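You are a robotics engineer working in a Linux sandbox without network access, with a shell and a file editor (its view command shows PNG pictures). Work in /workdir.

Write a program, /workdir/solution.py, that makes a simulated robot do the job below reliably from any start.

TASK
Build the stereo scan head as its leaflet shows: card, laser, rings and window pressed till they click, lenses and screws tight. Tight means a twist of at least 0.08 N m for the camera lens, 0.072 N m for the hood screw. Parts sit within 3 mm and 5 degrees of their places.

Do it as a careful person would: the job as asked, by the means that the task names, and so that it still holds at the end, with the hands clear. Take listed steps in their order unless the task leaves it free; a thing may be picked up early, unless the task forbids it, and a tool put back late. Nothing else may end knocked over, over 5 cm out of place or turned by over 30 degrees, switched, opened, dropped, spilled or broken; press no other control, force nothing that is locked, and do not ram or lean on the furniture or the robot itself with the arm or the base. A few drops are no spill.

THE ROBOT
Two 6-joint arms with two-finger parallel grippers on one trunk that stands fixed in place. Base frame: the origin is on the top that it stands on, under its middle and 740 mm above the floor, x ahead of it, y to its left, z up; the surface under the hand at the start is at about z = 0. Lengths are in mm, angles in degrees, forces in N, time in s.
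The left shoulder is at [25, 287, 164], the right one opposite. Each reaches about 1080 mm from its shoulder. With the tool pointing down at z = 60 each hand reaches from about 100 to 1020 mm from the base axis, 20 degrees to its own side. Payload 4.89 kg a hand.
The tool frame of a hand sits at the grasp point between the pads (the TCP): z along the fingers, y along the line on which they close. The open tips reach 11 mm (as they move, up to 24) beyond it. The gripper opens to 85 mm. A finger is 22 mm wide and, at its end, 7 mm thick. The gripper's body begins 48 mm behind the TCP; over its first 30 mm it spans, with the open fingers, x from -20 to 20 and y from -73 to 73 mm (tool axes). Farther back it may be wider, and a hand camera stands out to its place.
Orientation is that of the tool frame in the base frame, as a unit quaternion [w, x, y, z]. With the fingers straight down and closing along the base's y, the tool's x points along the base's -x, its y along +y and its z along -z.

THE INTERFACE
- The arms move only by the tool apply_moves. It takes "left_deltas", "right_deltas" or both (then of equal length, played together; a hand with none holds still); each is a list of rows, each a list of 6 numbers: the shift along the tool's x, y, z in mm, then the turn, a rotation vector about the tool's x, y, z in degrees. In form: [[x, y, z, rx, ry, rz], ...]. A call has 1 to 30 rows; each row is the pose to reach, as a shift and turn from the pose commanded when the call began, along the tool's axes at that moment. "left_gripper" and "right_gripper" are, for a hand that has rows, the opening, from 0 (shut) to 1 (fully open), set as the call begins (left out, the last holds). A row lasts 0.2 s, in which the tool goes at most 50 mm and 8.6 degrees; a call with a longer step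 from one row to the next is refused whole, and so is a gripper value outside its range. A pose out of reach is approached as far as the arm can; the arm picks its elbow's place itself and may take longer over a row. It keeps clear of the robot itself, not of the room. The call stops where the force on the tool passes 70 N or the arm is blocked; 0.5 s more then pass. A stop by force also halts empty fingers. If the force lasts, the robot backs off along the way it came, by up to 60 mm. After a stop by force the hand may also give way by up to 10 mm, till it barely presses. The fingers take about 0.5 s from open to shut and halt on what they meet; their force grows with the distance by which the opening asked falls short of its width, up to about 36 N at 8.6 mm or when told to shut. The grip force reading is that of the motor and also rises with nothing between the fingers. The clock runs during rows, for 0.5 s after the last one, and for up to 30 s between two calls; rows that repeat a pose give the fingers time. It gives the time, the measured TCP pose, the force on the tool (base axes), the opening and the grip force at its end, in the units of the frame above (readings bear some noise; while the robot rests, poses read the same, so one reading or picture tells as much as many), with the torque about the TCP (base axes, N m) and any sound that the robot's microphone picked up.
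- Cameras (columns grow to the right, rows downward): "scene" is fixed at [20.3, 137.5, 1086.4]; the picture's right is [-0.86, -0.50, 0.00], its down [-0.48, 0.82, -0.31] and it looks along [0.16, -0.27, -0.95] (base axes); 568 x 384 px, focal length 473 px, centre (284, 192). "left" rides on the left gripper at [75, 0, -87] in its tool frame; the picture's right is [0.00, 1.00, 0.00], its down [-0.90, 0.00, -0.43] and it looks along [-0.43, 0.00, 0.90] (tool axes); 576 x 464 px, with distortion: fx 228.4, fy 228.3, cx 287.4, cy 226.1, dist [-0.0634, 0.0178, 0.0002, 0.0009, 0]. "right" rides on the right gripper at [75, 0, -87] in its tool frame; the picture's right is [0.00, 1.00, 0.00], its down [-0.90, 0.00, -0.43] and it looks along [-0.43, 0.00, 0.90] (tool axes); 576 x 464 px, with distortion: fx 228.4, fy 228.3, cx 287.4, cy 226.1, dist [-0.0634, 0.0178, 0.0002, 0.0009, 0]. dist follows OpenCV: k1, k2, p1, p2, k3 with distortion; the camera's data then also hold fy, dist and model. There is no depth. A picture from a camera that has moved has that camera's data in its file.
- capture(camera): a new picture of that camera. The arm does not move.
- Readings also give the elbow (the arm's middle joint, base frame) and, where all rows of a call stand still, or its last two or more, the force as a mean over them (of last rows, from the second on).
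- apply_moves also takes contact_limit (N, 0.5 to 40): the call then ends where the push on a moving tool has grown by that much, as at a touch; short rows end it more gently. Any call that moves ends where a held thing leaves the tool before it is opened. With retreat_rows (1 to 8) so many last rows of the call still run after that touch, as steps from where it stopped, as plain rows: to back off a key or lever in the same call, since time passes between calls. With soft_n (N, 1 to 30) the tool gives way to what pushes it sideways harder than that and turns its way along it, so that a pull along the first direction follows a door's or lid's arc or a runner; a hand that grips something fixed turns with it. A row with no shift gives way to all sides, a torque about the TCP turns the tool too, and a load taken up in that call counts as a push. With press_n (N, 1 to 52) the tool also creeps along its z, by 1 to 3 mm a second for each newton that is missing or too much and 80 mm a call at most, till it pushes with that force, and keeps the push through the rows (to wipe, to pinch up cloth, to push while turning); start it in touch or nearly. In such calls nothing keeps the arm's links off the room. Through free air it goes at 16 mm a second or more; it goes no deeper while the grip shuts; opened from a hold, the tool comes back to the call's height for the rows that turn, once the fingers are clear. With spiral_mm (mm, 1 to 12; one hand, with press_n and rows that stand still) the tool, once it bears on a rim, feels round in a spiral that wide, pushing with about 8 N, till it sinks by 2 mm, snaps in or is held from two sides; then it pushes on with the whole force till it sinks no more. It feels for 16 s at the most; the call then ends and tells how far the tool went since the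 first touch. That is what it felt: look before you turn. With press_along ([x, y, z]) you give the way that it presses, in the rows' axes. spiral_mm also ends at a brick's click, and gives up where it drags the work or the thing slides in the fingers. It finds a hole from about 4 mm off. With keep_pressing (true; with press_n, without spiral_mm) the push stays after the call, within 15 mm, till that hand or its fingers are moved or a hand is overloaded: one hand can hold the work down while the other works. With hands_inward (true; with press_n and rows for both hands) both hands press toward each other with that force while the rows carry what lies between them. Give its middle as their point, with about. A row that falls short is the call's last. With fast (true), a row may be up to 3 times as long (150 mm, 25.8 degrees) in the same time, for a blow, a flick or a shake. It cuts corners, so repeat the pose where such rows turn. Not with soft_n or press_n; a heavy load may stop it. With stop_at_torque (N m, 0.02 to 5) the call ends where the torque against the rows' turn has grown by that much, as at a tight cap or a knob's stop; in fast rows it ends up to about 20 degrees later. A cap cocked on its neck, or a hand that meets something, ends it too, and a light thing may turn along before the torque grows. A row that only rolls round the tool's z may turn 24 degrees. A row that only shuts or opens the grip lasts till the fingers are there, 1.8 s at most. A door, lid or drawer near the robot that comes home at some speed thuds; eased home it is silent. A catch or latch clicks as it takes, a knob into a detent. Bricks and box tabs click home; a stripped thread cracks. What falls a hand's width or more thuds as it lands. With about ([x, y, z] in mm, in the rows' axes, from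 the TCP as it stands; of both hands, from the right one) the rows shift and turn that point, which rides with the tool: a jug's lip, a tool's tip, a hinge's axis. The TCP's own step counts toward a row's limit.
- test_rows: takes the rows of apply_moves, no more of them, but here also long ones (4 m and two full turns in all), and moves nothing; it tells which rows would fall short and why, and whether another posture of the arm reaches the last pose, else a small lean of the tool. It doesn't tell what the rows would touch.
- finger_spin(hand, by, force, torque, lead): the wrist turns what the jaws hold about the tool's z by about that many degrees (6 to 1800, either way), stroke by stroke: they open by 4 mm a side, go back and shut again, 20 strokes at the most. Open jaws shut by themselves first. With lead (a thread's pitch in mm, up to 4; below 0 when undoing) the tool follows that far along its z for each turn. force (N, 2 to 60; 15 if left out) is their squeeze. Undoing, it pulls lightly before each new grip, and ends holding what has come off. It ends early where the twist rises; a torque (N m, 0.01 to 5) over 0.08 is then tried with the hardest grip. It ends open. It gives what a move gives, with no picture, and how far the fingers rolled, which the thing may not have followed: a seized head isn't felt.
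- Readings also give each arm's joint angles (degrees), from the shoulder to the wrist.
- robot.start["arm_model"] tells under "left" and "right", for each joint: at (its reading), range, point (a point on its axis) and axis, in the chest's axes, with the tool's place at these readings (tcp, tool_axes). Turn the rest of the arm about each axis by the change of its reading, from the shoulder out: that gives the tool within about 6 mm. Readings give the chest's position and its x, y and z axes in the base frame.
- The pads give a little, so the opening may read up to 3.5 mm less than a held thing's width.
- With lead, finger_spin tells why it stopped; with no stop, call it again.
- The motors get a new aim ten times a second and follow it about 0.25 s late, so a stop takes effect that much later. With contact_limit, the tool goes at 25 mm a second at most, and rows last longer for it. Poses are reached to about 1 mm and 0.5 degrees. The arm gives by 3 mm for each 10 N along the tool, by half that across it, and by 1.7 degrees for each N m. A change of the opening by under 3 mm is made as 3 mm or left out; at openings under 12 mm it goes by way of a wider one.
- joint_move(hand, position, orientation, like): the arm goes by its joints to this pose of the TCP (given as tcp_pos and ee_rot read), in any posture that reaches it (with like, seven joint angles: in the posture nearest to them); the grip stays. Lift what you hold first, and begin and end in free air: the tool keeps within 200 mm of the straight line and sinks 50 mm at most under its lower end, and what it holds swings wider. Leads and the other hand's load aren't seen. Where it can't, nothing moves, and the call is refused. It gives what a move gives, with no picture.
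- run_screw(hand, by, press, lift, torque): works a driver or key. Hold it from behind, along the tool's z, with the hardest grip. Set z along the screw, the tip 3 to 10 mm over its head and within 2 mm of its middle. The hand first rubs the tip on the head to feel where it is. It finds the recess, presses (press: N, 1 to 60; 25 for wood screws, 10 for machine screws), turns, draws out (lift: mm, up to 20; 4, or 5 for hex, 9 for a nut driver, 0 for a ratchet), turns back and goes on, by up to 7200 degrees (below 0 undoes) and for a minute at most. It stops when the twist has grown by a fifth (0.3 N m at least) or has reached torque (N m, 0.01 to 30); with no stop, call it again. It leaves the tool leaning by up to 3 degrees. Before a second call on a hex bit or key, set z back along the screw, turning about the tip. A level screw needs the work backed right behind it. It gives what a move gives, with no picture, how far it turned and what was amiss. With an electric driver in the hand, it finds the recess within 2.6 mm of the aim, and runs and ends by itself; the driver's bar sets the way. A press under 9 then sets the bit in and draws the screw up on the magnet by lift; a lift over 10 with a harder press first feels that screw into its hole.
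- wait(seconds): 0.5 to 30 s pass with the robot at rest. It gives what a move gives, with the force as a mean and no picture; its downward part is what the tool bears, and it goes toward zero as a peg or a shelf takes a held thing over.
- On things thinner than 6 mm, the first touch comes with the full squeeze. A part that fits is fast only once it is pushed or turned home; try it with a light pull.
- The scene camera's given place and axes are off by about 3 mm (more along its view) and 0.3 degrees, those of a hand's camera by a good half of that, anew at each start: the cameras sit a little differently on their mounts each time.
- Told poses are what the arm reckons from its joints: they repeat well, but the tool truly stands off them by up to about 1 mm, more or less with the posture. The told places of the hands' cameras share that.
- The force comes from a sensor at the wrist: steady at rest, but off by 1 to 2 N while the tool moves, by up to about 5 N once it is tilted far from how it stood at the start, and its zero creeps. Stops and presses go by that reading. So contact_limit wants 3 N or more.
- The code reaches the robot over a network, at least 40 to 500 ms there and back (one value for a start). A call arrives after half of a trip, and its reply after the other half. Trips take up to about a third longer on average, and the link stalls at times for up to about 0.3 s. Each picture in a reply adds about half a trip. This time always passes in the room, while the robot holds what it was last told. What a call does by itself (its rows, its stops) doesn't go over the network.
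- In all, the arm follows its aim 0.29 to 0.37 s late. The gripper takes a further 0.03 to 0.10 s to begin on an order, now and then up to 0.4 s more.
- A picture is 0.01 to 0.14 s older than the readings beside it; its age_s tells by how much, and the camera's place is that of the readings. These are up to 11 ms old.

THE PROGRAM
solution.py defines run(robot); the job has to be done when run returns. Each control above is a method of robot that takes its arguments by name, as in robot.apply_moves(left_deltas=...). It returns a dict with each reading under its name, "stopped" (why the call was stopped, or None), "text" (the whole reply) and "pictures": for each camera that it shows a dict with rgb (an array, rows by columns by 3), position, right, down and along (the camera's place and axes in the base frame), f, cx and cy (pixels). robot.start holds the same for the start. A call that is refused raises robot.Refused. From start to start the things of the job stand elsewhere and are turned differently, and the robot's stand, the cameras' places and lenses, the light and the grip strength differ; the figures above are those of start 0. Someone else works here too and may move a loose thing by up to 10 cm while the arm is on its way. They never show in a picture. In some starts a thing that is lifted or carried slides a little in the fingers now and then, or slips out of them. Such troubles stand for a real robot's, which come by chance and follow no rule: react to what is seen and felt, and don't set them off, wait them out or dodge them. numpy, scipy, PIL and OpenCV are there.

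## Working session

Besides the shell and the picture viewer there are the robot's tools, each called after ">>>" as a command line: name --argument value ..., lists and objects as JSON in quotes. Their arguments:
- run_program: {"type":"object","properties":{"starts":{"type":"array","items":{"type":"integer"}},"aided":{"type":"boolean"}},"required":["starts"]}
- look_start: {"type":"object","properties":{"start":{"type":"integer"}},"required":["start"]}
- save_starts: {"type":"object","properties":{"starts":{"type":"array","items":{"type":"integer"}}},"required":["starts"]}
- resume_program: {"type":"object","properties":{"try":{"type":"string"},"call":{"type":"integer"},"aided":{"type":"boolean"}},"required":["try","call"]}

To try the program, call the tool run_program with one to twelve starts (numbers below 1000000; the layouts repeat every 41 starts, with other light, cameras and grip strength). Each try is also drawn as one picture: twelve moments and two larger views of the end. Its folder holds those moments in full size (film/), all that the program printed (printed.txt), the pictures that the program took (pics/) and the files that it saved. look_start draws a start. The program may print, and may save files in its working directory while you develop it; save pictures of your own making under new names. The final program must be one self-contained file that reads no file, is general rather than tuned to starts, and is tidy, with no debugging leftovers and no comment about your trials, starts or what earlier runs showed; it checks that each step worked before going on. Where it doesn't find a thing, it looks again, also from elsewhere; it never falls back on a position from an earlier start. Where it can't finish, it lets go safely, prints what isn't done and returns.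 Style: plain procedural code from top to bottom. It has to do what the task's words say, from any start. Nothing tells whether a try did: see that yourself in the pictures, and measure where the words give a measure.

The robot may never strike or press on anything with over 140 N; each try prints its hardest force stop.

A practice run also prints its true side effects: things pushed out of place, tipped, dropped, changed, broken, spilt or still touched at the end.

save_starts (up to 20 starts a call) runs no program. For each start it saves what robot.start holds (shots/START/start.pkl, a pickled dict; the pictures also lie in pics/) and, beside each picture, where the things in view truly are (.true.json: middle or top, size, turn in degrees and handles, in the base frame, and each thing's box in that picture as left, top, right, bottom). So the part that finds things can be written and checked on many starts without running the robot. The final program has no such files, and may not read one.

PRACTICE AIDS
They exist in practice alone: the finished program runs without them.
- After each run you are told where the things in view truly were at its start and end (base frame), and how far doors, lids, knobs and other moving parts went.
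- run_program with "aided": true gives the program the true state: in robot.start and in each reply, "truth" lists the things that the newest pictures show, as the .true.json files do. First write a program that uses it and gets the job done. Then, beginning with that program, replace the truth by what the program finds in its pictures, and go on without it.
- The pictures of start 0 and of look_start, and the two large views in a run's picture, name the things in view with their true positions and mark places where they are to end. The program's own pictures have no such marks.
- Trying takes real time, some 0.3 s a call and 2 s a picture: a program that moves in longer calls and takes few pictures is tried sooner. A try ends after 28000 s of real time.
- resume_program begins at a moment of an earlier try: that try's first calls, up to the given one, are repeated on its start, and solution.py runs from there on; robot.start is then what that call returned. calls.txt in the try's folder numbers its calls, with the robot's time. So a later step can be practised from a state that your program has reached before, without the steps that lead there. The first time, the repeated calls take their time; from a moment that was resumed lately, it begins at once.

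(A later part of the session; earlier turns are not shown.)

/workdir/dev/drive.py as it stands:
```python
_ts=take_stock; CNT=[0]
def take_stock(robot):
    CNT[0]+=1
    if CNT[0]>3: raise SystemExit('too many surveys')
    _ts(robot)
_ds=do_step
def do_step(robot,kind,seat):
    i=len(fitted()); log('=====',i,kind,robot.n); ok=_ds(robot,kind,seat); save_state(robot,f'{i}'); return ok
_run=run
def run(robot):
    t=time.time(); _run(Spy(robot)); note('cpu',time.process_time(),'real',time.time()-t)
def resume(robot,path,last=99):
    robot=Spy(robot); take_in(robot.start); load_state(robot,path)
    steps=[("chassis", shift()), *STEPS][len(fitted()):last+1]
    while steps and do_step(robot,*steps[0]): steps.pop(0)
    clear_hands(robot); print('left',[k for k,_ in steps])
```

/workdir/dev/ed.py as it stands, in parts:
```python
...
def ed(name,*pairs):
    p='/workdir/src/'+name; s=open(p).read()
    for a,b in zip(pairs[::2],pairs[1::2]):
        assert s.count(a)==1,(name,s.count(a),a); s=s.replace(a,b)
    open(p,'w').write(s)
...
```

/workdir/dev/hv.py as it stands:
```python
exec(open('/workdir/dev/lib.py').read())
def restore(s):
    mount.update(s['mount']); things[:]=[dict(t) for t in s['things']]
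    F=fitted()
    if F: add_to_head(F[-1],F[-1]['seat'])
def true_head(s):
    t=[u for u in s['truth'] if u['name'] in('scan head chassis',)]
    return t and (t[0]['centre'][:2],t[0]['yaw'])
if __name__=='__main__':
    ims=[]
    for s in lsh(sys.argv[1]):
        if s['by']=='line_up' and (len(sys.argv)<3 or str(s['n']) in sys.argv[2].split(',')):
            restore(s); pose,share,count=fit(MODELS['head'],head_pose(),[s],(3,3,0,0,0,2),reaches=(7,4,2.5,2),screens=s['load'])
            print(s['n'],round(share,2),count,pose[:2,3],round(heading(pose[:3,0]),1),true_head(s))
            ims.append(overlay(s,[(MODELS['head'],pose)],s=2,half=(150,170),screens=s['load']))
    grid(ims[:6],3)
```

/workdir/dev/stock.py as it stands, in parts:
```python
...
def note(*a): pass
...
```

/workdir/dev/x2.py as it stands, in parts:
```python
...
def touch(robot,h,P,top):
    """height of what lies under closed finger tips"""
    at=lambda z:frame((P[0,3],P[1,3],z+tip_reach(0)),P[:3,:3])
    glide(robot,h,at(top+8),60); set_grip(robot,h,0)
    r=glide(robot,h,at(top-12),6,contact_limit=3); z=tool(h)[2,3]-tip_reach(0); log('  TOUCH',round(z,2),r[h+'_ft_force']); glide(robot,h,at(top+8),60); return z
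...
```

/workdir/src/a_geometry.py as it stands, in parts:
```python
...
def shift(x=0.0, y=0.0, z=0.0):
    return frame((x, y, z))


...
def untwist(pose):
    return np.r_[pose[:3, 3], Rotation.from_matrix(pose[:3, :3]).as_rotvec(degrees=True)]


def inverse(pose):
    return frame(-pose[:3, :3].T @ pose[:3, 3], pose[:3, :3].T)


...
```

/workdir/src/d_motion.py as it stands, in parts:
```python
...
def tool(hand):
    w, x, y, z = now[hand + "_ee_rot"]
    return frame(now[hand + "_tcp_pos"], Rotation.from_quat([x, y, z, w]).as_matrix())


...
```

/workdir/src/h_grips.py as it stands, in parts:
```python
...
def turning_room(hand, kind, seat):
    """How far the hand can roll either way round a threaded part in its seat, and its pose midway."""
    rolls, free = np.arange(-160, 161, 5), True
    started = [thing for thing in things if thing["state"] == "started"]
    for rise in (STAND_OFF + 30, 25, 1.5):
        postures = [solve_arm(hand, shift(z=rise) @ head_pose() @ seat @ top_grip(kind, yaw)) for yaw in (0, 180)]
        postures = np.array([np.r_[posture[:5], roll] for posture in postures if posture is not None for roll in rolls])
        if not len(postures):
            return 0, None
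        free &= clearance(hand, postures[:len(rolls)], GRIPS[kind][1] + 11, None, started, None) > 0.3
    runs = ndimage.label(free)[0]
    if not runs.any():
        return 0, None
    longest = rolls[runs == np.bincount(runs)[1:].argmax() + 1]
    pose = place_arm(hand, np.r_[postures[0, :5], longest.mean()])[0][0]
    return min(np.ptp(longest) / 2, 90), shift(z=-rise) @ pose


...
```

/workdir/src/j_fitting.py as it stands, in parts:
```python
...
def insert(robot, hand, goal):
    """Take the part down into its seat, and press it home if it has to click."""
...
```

```bash
cd /workdir; cat src/j_fitting.py src/k_job.py
```

```text
# ---------------------------------------------------------------- fitting a part

# How far above its seat a part enters the head, and how far above it stops if it lands on the rim of its hole.
ENTRIES = {"card": (8, 8), "sink": (8, 8), "laser": (8, 8), "module": (8, 8), "hood": (42, 8), "screw": (22, 22),
           "lens": (18, 12), "ring": (30, 6), "window": (6, 6)}
CLICKING = ("card", "laser", "ring", "window")
TWIST = {"screw": 0.11, "lens": 0.12}       # N m, with a reserve over what is asked


def clicked(since):
    return any(word in line for line in heard[since:] for word in ("snap", "click"))


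def press(robot, hand, force):
    """Push along the tool with this force, then ease off again. Returns how far down that took the tool."""
    before = tool(hand)[2, 3]
    play(robot, hand, [aim[hand]] * (10 if force > 12 else 5), press_n=force)
    aim[hand] = tool(hand)
    sunk = before - tool(hand)[2, 3]
    play(robot, hand, [aim[hand]] * (6 if force > 12 else 3), press_n=1.5)
    aim[hand] = tool(hand)
    return sunk


def line_up(robot, hand, goals, rise, asides=(0,)):
    """Bring the hand over the first of the poses that goals() gives, and look at the head.

    Returns that pose as the picture has corrected it, or None if there is none.
    """
    goal = None
    for _ in range(4):
        poses = goals()
        near = [pose for pose in poses if goal is not None and np.abs(untwist(inverse(goal) @ pose)).max() < 6]
        if near or not poses:
            return near[0] if near else None
        goal = poses[0]
        hovers = [shift(z=rise) @ goal @ shift(y=aside) for aside in asides]
        travel(robot, hand, max(hovers, key=lambda hover: min(room(hand, [hover], opening(hand), held[hand]), 12)))
        see_head(robot, snap(robot, hand))
    raise Trouble("the head does not keep still")


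def next_spot(tries, rim):
    """Where the hole most likely is (x, y in the tool's axes), after these tries: spot, landing, height."""
    spots = np.mgrid[-4:4.1:0.2, -3:3.1:0.2].reshape(2, -1).T
    odds = (1 + ((spots / (2.0, 1.5)) ** 2).sum(1)) ** -4.0
    for spot, landing, short in tries:
        aimed_at, hit = (np.exp(-(np.linalg.norm(spots - point, axis=1) / 0.6) ** 3) for point in (spot, landing))
        odds *= (1 - 0.3 * aimed_at) * (1 + 9 * hit if short < rim - 2.5 else 1 - 0.9 * hit)
    return spots[odds.argmax()]


def feel_way_in(robot, hand, goal, kind):
    """Lower the part; where it lands on a rim, lift it and try beside that spot. Tells whether it went in."""
    rim, tries = ENTRIES[kind][1] - 0.5, []
    lag = (tool(hand)[:3, 3] - aim[hand][:3, 3]) * (1, 1, 0)
    for count in range(20):
        spot = next_spot(tries, rim)
        target = shift(*-lag) @ goal @ shift(*spot) @ turn(z=(0, 0.4, -0.4)[count % 3] * (count > 5))
        raised = shift(z=(ENTRIES[kind][1] + 2) * (count > 0)) @ aim[hand]
        beside = shift(z=raised[2, 3] - target[2, 3]) @ target
        play(robot, hand, [*straight(aim[hand], raised, 30), beside, beside,
                           *straight(beside, shift(z=-3) @ target, 11)], contact_limit=3.5)
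        lag += 0.4 * (tool(hand)[:3, 3] - target[:3, 3] - lag) * (1, 1, 0)
        landing, short = (inverse(goal) @ tool(hand))[:2, 3], tool(hand)[2, 3] - goal[2, 3]
        touch = short
        rim = max(rim, short)
        if short > 1.5 and kind not in TWIST:
            short -= press(robot, hand, 10)
        note("probe", spot, landing, touch, short)
        if short < (11 if kind in TWIST else rim - 2):
            return True
        tries.append((spot, landing, short))
    return False


def insert(robot, hand, goal):
    """Take the part down into its seat, and press it home if it has to click."""
    thing, since = held[hand], len(heard)
    kind = thing["kind"]
    depth, rim = ENTRIES[kind]
    above = shift(z=depth + 16) @ goal
    if np.linalg.norm(tool(hand)[:3, 3] - above[:3, 3]) > 40:
        travel(robot, hand, shift(z=14) @ above)
    glide(robot, hand, above, 80, contact_limit=6)
    glide(robot, hand, shift(z=rim + 3) @ goal, 15, contact_limit=4)
    entered = feel_way_in(robot, hand, goal, kind)
    for force in (24, 32) if entered and kind in CLICKING else ():
        if not clicked(since):
            press(robot, hand, force)
            note("pressed", force, clicked(since), tool(hand)[2, 3] - goal[2, 3])
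    if not clicked(since) and (kind in CLICKING or not entered):
        glide(robot, hand, shift(z=depth + 30) @ aim[hand], 30)
        thing["misfit"] = True
        raise Trouble(f"the {kind} does not go in")


def feel_top(robot, hand, pose, top, width=0.0):
    """Set the finger tips down under pose. Returns by how much what they touch is higher than top."""
    level = frame((pose[0, 3], pose[1, 3], top + tip_reach(width)), pose[:3, :3])
    glide(robot, hand, shift(z=16) @ level, 80)
    set_grip(robot, hand, width)
    glide(robot, hand, shift(z=-7) @ level, 9, contact_limit=3)
    note("top", tool(hand)[2, 3] - level[2, 3])
    return tool(hand)[2, 3] - level[2, 3]


def fit_part(robot, hand, seat):
    """Set the part in this hand into its seat and check that it sits there; a threaded one is only started."""
    thing = held[hand]
    kind = thing["kind"]
    goal = line_up(robot, hand, lambda: [pose for _, pose in fitting_poses(hand, kind, seat, thing["grasp"])],
                   ENTRIES[kind][0] + (38 if seat[2, 3] < DECK and kind != "hood" else 28),
                   (115, -115, 80, -80, 0) if kind == "hood" else (0,))
    if goal is None:
        return
    insert(robot, hand, goal)
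    release(robot, hand, 7)
    glide(robot, hand, shift(z=8) @ aim[hand], 40)
    excess = 0.0
    if kind not in (*TWIST, "ring"):
        top = carry(head_pose() @ seat, (-8, 0, HOOD_TOP) if kind == "hood" else (0, 0, height_of(kind)))
        excess = feel_top(robot, hand, frame(top, goal[:3, :3]), top[2])
    if excess > 1.5:
        excess -= press(robot, hand, 20)
    glide(robot, hand, shift(z=STAND_OFF) @ aim[hand])
    note("fitted", kind, excess)
    thing["pose"] = shift(z=max(excess, 0)) @ head_pose() @ seat
    if abs(excess) > 2.5:
        thing["misfit"] = True
        raise Trouble(f"the {kind} does not sit as it should")
    if kind in TWIST:
        thing.update(state="started", hand=hand, rounds=0)
    else:
        add_to_head(thing, seat)
        see_head(robot, snap(robot, hand))


# ---------------------------------------------------------------- screwing a part in with the fingers

def roll(robot, hand, pose, angle, pause=0, **options):
    """After a pause of so many rows, roll the tool about its z to this angle from pose."""
    start = untwist(inverse(pose) @ aim[hand])[5]
    angles = [start] * pause + list(np.linspace(start, angle, int(abs(angle - start) / 23.5) + 2)[1:])
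    play(robot, hand, [pose @ turn(z=angle) for angle in angles], **options)


def run_down(robot, hand, pose, half):
    """Spin a screw most of the way in with quick strokes; should it get stiff, the pads slip on it."""
    for _ in range(int(2100 / (2 * half))):
        roll(robot, hand, pose, -half, 2, **{hand + "_gripper": 0.2})
        roll(robot, hand, pose, half, 2, **{hand + "_gripper": 0.0})
        if opening(hand) < 3:
            break
    set_grip(robot, hand, 16)


def stroke(robot, hand, pose, kind, start, by):
    """From this roll angle, turn the part on by so many degrees. Returns why that ended early, if it did."""
    roll(robot, hand, pose, start)
    reply = take_in(robot.finger_spin(hand=hand, by=float(by), torque=TWIST[kind], lead=0.01))
    aim[hand] = pose @ turn(z=untwist(inverse(pose) @ tool(hand))[5])
    if np.linalg.norm(tool(hand)[:3, 3] - pose[:3, 3]) > 0.9:
        play(robot, hand, [aim[hand]])
    if reply["stopped"]:
        note("spin", reply["stopped"], untwist(inverse(pose) @ tool(hand)))
    return reply["stopped"] or ""


def is_tight(stop):
    """Whether a stroke that ended for this reason met enough twist."""
    return "rose to the torque" in stop or any(float(twist) > 0.088 for twist in re.findall(r"([\d.]+) N m", stop))


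def reach_round(robot, hand, over, kind):
    """Lower the fingers round a started part; by a screw they stay just clear of the hood. Returns the pose."""
    if kind == "screw":
        feel_top(robot, hand, over, head_pose()[2, 3] + ROOF, 16)
        return frame((*over[:2, 3], tool(hand)[2, 3] + 0.5), over[:3, :3])
    glide(robot, hand, shift(z=22) @ over, 80)
    glide(robot, hand, over, 25, contact_limit=4)
    return aim[hand] if tool(hand)[2, 3] > over[2, 3] + 3 else over


def screw_in(robot, hand, over, half, thing):
    """Turn a part in till two strokes in a row meet the twist. Returns why the last one ended."""
    kind, stop, firm = thing["kind"], "", 0
    pose = reach_round(robot, hand, over, kind)
    if kind == "screw" and thing["rounds"] == 1:
        run_down(robot, hand, pose, half)
    for count in range(int(1500 / (2 * half)) + 3):
        if kind == "screw" and (stop or count == 0):
            pose = reach_round(robot, hand, over, kind)
        stop = stroke(robot, hand, pose, kind, *((-20, 40) if firm else (-half, 2 * half)))
        firm = firm + 1 if is_tight(stop) else 0
        if firm == 2 or "hold nothing" in stop:
            break
    note("strokes", count, half)
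    return stop


def tighten(robot, thing, seat):
    """Screw a started part in, and check that it is tight and has gone right down."""
    kind = thing["kind"]
    hand = max(HANDS, key=lambda hand: min(turning_room(hand, kind, seat)[0], 30) + 8 * (hand == thing["hand"]))
    if turning_room(hand, kind, seat)[0] < 10:
        raise Trouble(f"there is no room to turn the {kind}")
    set_grip(robot, hand, GRIPS[kind][1] + 9)
    over = line_up(robot, hand, lambda: [turning_room(hand, kind, seat)[1]], STAND_OFF)
    thing.update(pose=head_pose() @ seat, rounds=thing["rounds"] + 1)
    stop = screw_in(robot, hand, over, turning_room(hand, kind, seat)[0], thing)
    glide(robot, hand, shift(z=8) @ aim[hand], 40)
    excess = feel_top(robot, hand, over, carry(thing["pose"], (0, 0, height_of(kind)))[2])
    glide(robot, hand, shift(z=STAND_OFF) @ aim[hand])
    note("tightened", kind, stop, excess)
    if excess < -2.8:
        thing.update(state="loose", astray=True)
    elif excess > 2.2 and thing["rounds"] > 1:
        thing.update(state="loose", misfit=True, pose=shift(z=excess) @ thing["pose"])
    if not is_tight(stop) or not -2.8 <= excess < 1.8:
        raise Trouble(f"the {kind} is not tight")
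    add_to_head(thing, seat)
    see_head(robot, snap(robot, hand))


# ---------------------------------------------------------------- the job

# The leaflet's steps after the chassis: each part and its seat, in the chassis's frame.
STEPS = [("card", shift(0, SLOT_Y, LEDGE)), ("sink", shift(*SINK_AT, LEDGE)), ("laser", shift(*LASER_AT, LEDGE)),
         *[("module", shift(side * CAMERA_X, 0, LEDGE)) for side in (1, -1)], ("hood", shift(z=LEDGE)),
         *[("screw", shift(side * SCREW_X, 0, ROOF - 22)) for side in (1, -1)],
         *[("lens", shift(side * CAMERA_X, 0, 37.5)) for side in (1, -1)],
         *[("ring", shift(side * CAMERA_X, 0, ROOF)) for side in (1, -1)], ("window", shift(*LASER_AT, ROOF))]


def loose(kind):
    return [thing for thing in things if thing["kind"] == kind and thing["state"] == "loose"]


def within_reach(pose):
    """Whether each step could be done by some hand, were the chassis at this pose."""
    kept = things[:]
    things[:] = [thing for thing in standing() if thing["kind"] != "chassis"]
    things.append({"kind": "chassis", "state": "fitted", "rank": 0, "pose": pose})
    for rank, (kind, seat) in enumerate(STEPS, 1):
        things[:] = [thing for thing in things if thing["kind"] != kind or thing["state"] != "loose"]
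        able = any(can_fit(hand, kind, seat) for hand in HANDS)
        able = able and (kind not in TWIST or max(turning_room(hand, kind, seat)[0] for hand in HANDS) >= 25)
        things.append({"kind": kind, "state": "fitted", "rank": rank, "pose": pose @ seat})
        if not able:
            break
    things[:] = kept
    return able


def set_up_chassis(robot):
    """Do the next thing that leaves the chassis standing where the head can be built on it."""
    hand = next((hand for hand in HANDS if held[hand] is not None), None)
    if hand is not None:
        held[hand]["moved"] = True
        put_aside(robot, hand, within_reach)
    elif not loose("chassis"):
        take_stock(robot)
    else:
        chassis = loose("chassis")[0]
        if chassis.get("astray") or not look_closely(chassis, look_round(robot, chassis["pose"][:3, 3], 1)[0]):
            seek(robot, chassis)
        elif chassis.get("moved") or within_reach(chassis["pose"]) or not ways_to_take(chassis):
            add_to_head(chassis, shift())
        else:
            fetch(robot, chassis)


def advance(robot, kind, seat):
    """Do the next thing that brings a part of this kind into its seat."""
    hand = next((hand for hand in HANDS if held[hand] is not None), None)
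    thing = held.get(hand) or next((thing for thing in things if thing["state"] == "started"), None)
    if thing is None and not loose(kind):
        take_stock(robot)
    elif thing is None:
        merits = [max([way["merit"] for way in ways_to_take(thing, seat)], default=-99)
                  + 199 * bool(thing.get("misfit") or thing.get("astray")) for thing in loose(kind)]
        fetch(robot, loose(kind)[int(np.argmax(merits))], seat)
    elif hand is None:
        tighten(robot, thing, seat)
    elif not thing.get("misfit") and fitting_poses(hand, kind, seat, thing["grasp"]):
        fit_part(robot, hand, seat)
    elif not thing.get("misfit") and (poses := meeting(hand, seat)):
        hand_over(robot, hand, *poses)
    else:
        if not thing.get("misfit"):
            bench["misses"].append((hand, thing["grasp"]))
        put_aside(robot, hand, lambda pose: any(
            way["ready"] for way in ways_to_take(dict(thing, pose=pose, state="loose"), seat)))


def do_step(robot, kind, seat):
    """Work at one step till it is done, recovering from what goes wrong on the way. Tells whether it is."""
    done, troubles, bench["misses"] = len(fitted()), 0, []
    for _ in range(36):
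        try:
            if troubles >= 3 and not any(held.values()):
                troubles = 0
                take_stock(robot)
            elif kind == "chassis":
                set_up_chassis(robot)
            else:
                advance(robot, kind, seat)
        except (Trouble, robot.Refused) as trouble:
            troubles += 1
            print(f"{trouble}; trying again")
            note("TROUBLE", trouble)
        if len(fitted()) > done:
            return True
    return False


def start_up(robot):
    """Raise both hands, and count the far side of the bench as taken till it has been seen."""
    take_in(robot.start)
    bench["fixtures"] = [(np.eye(4), [block(400, 2000, 0, 265, x=720)])]
    for hand in HANDS:
        aim[hand] = tool(hand)
        glide(robot, hand, shift(z=max(345 - aim[hand][2, 3], 1)) @ aim[hand])


def clear_hands(robot):
    """Put down whatever is still held and take both hands out of the way."""
    for hand in HANDS:
        try:
            if held[hand] is not None:
                put_aside(robot, hand)
            park(robot, hand)
        except (Trouble, robot.Refused) as trouble:
            print(trouble)


def run(robot):
    start_up(robot)
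    steps = [("chassis", shift()), *STEPS]
    while steps and do_step(robot, *steps[0]):
        print(f"{steps.pop(0)[0]}: done")
    clear_hands(robot)
    print("not done: " + ", ".join(kind for kind, _ in steps) if steps else "The scan head is built.")
```

```bash
cd /workdir; cat dev/ed.py dev/rep dev/sm dev/lg dev/off.py dev/lib.py dev/show.py
```

```text
import sys
def ed(name,*pairs):
    p='/workdir/src/'+name; s=open(p).read()
    for a,b in zip(pairs[::2],pairs[1::2]):
        assert s.count(a)==1,(name,s.count(a),a); s=s.replace(a,b)
    open(p,'w').write(s)
def defn(name,fn,text):
    """replace (or delete) a top-level function"""
    import re
    p='/workdir/src/'+name; s=open(p).read()
    m=re.search(r'^def '+fn+r'\(.*?(?=^\S|\Z)',s,re.S|re.M)
    m=re.search(r'^def '+fn+r'\(.*\n(?:(?:[ \t].*)?\n)*',s,re.M); assert m,fn
    tail=s[m.end():]
    open(p,'w').write(s[:m.start()]+(text.strip('\n')+'\n'+('\n\n' if tail else '') if text.strip() else '')+tail)
#!/bin/bash
# one line per step for each start of a run
for d in $(ls -d /workdir/runs/$1* | sort -V); do python3 - $d <<'PY'
import sys,re
L=open(sys.argv[1]+'/log.txt').read().split('\n'); out=[]; cur=None; t=0
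for l in L:
    m=re.match(r'#\d+ ([\d.]+) ',l)
    if m: t=float(m[1])
    if l.startswith('====='): cur=dict(k=l.split()[2][:3],t=t,p=0,x=''); out.append(cur)
    if cur is None: continue
    cur['e']=t
    if '> probe' in l: cur['p']+=1
    if '> TROUBLE' in l: cur['x']+='!'
    if '> SLID' in l: cur['x']+='s'
    if 'passed its limit' in l or 'blocked' in l: cur['x']+='F'
    if 'out of reach' in l: cur['x']+='R'
    if '> stiff' in l: cur['x']+='q'
    if 'by look_round' in l and cur['k']!='cha': cur['x']+='l'
def sq(x): return ''.join(c+(str(x.count(c)) if x.count(c)>1 else '') for c in dict.fromkeys(x))
print(sys.argv[1].split('/')[-1][4:],*[f"{c['k']}{c['e']-c['t']:.0f}"+(f"p{c['p']}" if c['p']>1 else '')+sq(c['x']) for c in out],*[l.split('real')[1] for l in L if '> cpu' in l])
PY
done
#!/bin/bash
# short summary of a run: notes only.  usage: sm RUN [exclude-regex] [width]
d=$(ls -d /workdir/runs/$1* | tail -1)
grep -E "^(  >|  TRUE|=====|.*STOP:[^s])" $d/log.txt | grep -Ev "> found|finger_spin|${2:-zzzz}" | sed 's/left_mean force[^|]*| right_mean force: \[[^]]*\]//; s/apply_moves //; s/_deltas//; s/  */ /g; s/ off in tool axes//' | cut -c1-${3:-150}
#!/bin/bash
d=$(ls -d /workdir/runs/$1* | tail -1)
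sed 's/left_mean force[^|]*| right_mean force: \[[^]]*\]//; s/apply_moves //; s/_deltas//; s/: the force on the tool changed by as much as was asked; the commanded.*/ TOUCH/; s/STOP:stopped in row.*//' $d/log.txt | cut -c1-${2:-240}
"""offline: load a saved state"""
exec(open('/workdir/dev/lib.py').read())
def note(*a): print('  >',*[np.round(x,2) if isinstance(x,(float,np.floating,np.ndarray)) else x for x in a])
def put(h,T,w=40):
    q=solve_arm(h,T) if T.ndim==2 else T; T=place_arm(h,q)[0][0]
    x,y,z,ww=Rotation.from_matrix(T[:3,:3]).as_quat(); now.update({h+'_tcp_pos':T[:3,3],h+'_ee_rot':[ww,x,y,z],h+'_joint angles':np.insert(q,2,0),h+'_width':w}); aim[h]=T
def state(run,tag):
    d=pickle.load(open(sorted(glob.glob(f'/workdir/runs/{run}*'))[-1]+f'/state_{tag}.pkl','rb')); things[:]=d['things']; mount.update(d['mount']); bench.update(d['bench'])
    for h in HANDS: held[h]=None if d['held'][h] is None else things[d['held'][h]]; put(h,d['aim'][h] if solve_arm(h,d['aim'][h]) is not None else PARKS[0])
    if fitted(): add_to_head(fitted()[-1],fitted()[-1]['seat'])
def why(hand,pose,width,skip=()):
    q=solve_arm(hand,pose)
    if q is None: return 'no ik'
    c,r,l=arm_balls(hand,q,width); pad=r+np.where(np.arange(len(r))<l,6,np.clip(r-8,0,4)); out={}
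    for t in standing(*skip): out[t['kind']]=min(out.get(t['kind'],999),min((distance_to(s,carry(inverse(t['pose']),c[0,3:]))-pad[3:]).min() for s in MODELS[t['kind']]['solids']))
    d=clutter_distance(c[0,3:])-pad[3:]; out['clutter@'+str(c[0,3+d.argmin()].round())]=d.min(); out['total']=room(hand,[pose],width,skip=skip)
    return q.round(),[(k,round(v,1)) for k,v in sorted(out.items(),key=lambda kv:kv[1])[:3]]
import glob,pickle,json,sys,os,time
for _f in sorted(glob.glob('/workdir/src/*.py')): exec(compile(open(_f).read(),_f,'exec'))
np.set_printoptions(precision=2, suppress=True, linewidth=170)
def grid(ims,n,path='/workdir/v/a.png'):
    h=max(i.shape[0] for i in ims); w=max(i.shape[1] for i in ims)
    ims=[cv2.copyMakeBorder(i,0,h-i.shape[0],0,w-i.shape[1],cv2.BORDER_CONSTANT) for i in ims]
    while len(ims)%n: ims.append(np.zeros_like(ims[0]))
    cv2.imwrite(path,np.vstack([np.hstack(ims[i:i+n]) for i in range(0,len(ims),n)])[...,::-1])
def u8(shot): return np.clip(shot['layers'][...,:3]/4096*225,0,255).astype(np.uint8)
def overlay(shot,items,s=3,half=None,at=None,screens=()):
    pts=[]
    for model,pose in items:
        e=visible_edges(model,pose,shot,screens)
        if len(e): pts.append(project(shot,carry(pose,e[:,:3])))
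    im=u8(shot); H,W=im.shape[:2]
    al=np.vstack(pts) if pts else np.array([[W/2,H/2]])
    if at is not None: al=project(shot,np.atleast_2d(at))
    if half is None: lo=np.maximum(al.min(0)-12,0).astype(int); hi=np.minimum(al.max(0)+12,(W,H)).astype(int)
    else:
        c=np.clip((al.min(0)+al.max(0))/2,half,np.array((W,H))-half); lo=(c-half).astype(int); hi=lo+2*np.array(half)
    im=cv2.resize(im[lo[1]:hi[1],lo[0]:hi[0]],None,fx=s,fy=s,interpolation=cv2.INTER_CUBIC)
    for k,P in enumerate(pts):
        for p in P: cv2.circle(im,tuple((((p-lo+0.5)*s-0.5)*16).astype(int)),16,[(255,0,255),(0,255,0),(0,255,255)][k%3],-1,cv2.LINE_AA,4)
    return im
def rect(shot,T,xr,yr,s,tick=10):
    xs=np.arange(xr[0],xr[1],1/s); ys=np.arange(yr[1],yr[0],-1/s)
    X=np.stack(np.broadcast_arrays(xs[None,:],ys[:,None],0.),-1)
    uv=project(shot,carry(T,X)).astype(np.float32)
    im=cv2.remap(u8(shot),uv[...,0],uv[...,1],cv2.INTER_CUBIC)
    if tick:
        for x in range(-600,600,tick):
            for y in range(-600,600,tick):
                if xr[0]<=x<xr[1] and yr[0]<y<=yr[1]: cv2.circle(im,(int((x-xr[0])*s),int((yr[1]-y)*s)),3 if (x%50==0 and y%50==0) else 1,(255,0,255),-1)
    return im
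def oldshots(run):
    return [dict(develop(s['pic'],s['hand'],frame(*s['pose']),85),tag=s['tag']) for s in pickle.load(open(f'/workdir/runs/{run}/shots.pkl','rb'))]
def lsh(run,n=None):
    run=f'/workdir/runs/{run}' if os.path.isdir(f'/workdir/runs/{run}') else sorted(glob.glob(f'/workdir/runs/{run}*'))[-1]
    out=[]
    for f in sorted(glob.glob(run+'/sh/*.pkl')):
        if n is not None and int(f[-8:-4]) not in n: continue
        s=pickle.load(open(f,'rb')); out.append(s)
        if 'rgb' in s:
            rgb=s.pop('rgb').astype(np.float32); s['layers']=np.int16(4096*np.dstack([rgb,(rgb[...,2]-rgb[...,:2].mean(2))/(rgb.mean(2)+0.1)])); s.pop('colours',0); s.pop('unhidden',0)
    return out
def groups(model,pose,shots):
    marks=swatches(model); colour,group=marks[:,6].astype(int),marks[:,7].astype(int); halo=group<0
    P=carry(pose,marks[:,:3]); N=marks[:,3:6]@pose[:3,:3].T; F=np.zeros(len(P)); W=np.zeros(len(P))
    for s in shots:
        facing=(unit(camera(s)[:3,3]-P)*N).sum(-1); px=project(s,P)[None]
        w=np.where(halo,ramp(np.abs(facing),0.45,0.25),ramp(facing,0.15,0.6))*sample(unhidden(s),px)[0]
        f=np.array([sample(colours_of(s)[c],px[:,i:i+1])[0,0] for i,c in enumerate(colour)])
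        f[halo]=(1-f[halo])*(0.5+0.5*sample(colours_of(s)[-1],px[:,halo])[0]); F+=w*f; W+=w
    return ' '.join(f"{g}:{COLOURS[colour[group==g][0]]}{F[group==g].sum()/W[group==g].sum():.2f}/{W[group==g].sum()/len(shots):.0f}" for g in np.unique(group) if W[group==g].sum()>0.5)
"""show.py RUN n1,n2,.. [scale] : snaps with believed things overlaid"""
exec(open('/workdir/dev/hv.py').read().split("if __name__")[0])
ims=[]; sc=float(sys.argv[3]) if len(sys.argv)>3 else 1
for s in lsh(sys.argv[1],[int(x) for x in sys.argv[2].split(',')]):
    restore(s); im=cv2.resize(u8(s)[:380],None,fx=sc,fy=sc,interpolation=cv2.INTER_CUBIC)
    for t in things:
        if len(sys.argv)>4 and t['kind'] not in sys.argv[4]: continue
        e=visible_edges(MODELS[t['kind']],t['pose'],s,spacing=3)
        for p in (project(s,carry(t['pose'],e[:,:3])) if len(e) else []): cv2.circle(im,tuple((((p+0.5)*sc-0.5)*16).astype(int)),10,(255,0,255),-1,cv2.LINE_AA,4)
    cv2.putText(im,f"{s['n']} {s['hand']} {s['by']}",(5,18),0,0.55,(255,0,0),2); ims.append(im)
grid(ims,min(len(ims),2 if sc>=1 else 3))
```

```bash
cd /workdir; python3 - <<'E'
import sys; sys.path.insert(0,'dev')
from ed import *
ed('h_grips.py','return min(np.ptp(longest) / 2, 90), shift(z=-rise) @ pose','return min(np.ptp(longest) / 2, 35 if kind == "screw" else 90), shift(z=-rise) @ pose')
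ed('j_fitting.py','        touch = short\n','        note("touch", short)\n','note("probe", spot, landing, touch, short)','note("probe", spot, landing, short)',
 '''    if reply["stopped"]:
        note("spin", reply["stopped"], untwist(inverse(pose) @ tool(hand)))
''','''    note("spin", reply["stopped"], untwist(inverse(pose) @ tool(hand))) if reply["stopped"] else 0
''')
E
sed -i 's/if CNT\[0\]>3/if CNT[0]>6/' dev/drive.py
cat > dev/build <<'E'
#!/usr/bin/env python3
"""build the self-contained file from src/ -> path given (default /workdir/final.py)"""
import glob,re,sys
head=open('/workdir/dev/header.txt').read()
text=''.join(open(f).read() for f in sorted(glob.glob('/workdir/src/*.py')) if 'a0_' not in f)
text=''.join(l for l in text.splitlines(True) if not re.match(r'\s*note\(',l))
out=sys.argv[1] if len(sys.argv)>1 else '/workdir/final.py'
open(out,'w').write(head+text); compile(head+text,out,'exec')
print(out,len((head+text).splitlines()),'lines; long:',sum(len(l)>130 for l in text.splitlines()))
E
cat > dev/header.txt <<'E'
"""Builds the stereo scan head as its leaflet shows.

The hand cameras look the bench over, and each part is found by its colours and edges. Then, step by step,
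a part is picked up (passed from hand to hand if it lies on its side), felt into its seat, pressed till it
clicks or screwed tight with the fingers, and checked by touch.
"""
E
chmod +x dev/build; dev/build; python3 -m pyflakes final.py 2>&1 | head; cat solution.py
(while true; do echo $(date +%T) $(free -m | sed -n 2p); sleep 60; done > /tmp/mem.log 2>&1 &) ; echo
```

```text
/workdir/final.py 2000 lines; long: 3
python3.13: No module named pyflakes
exec(open('/workdir/dev/dbg.py').read())
exec(open('/workdir/dev/drive.py').read())
```

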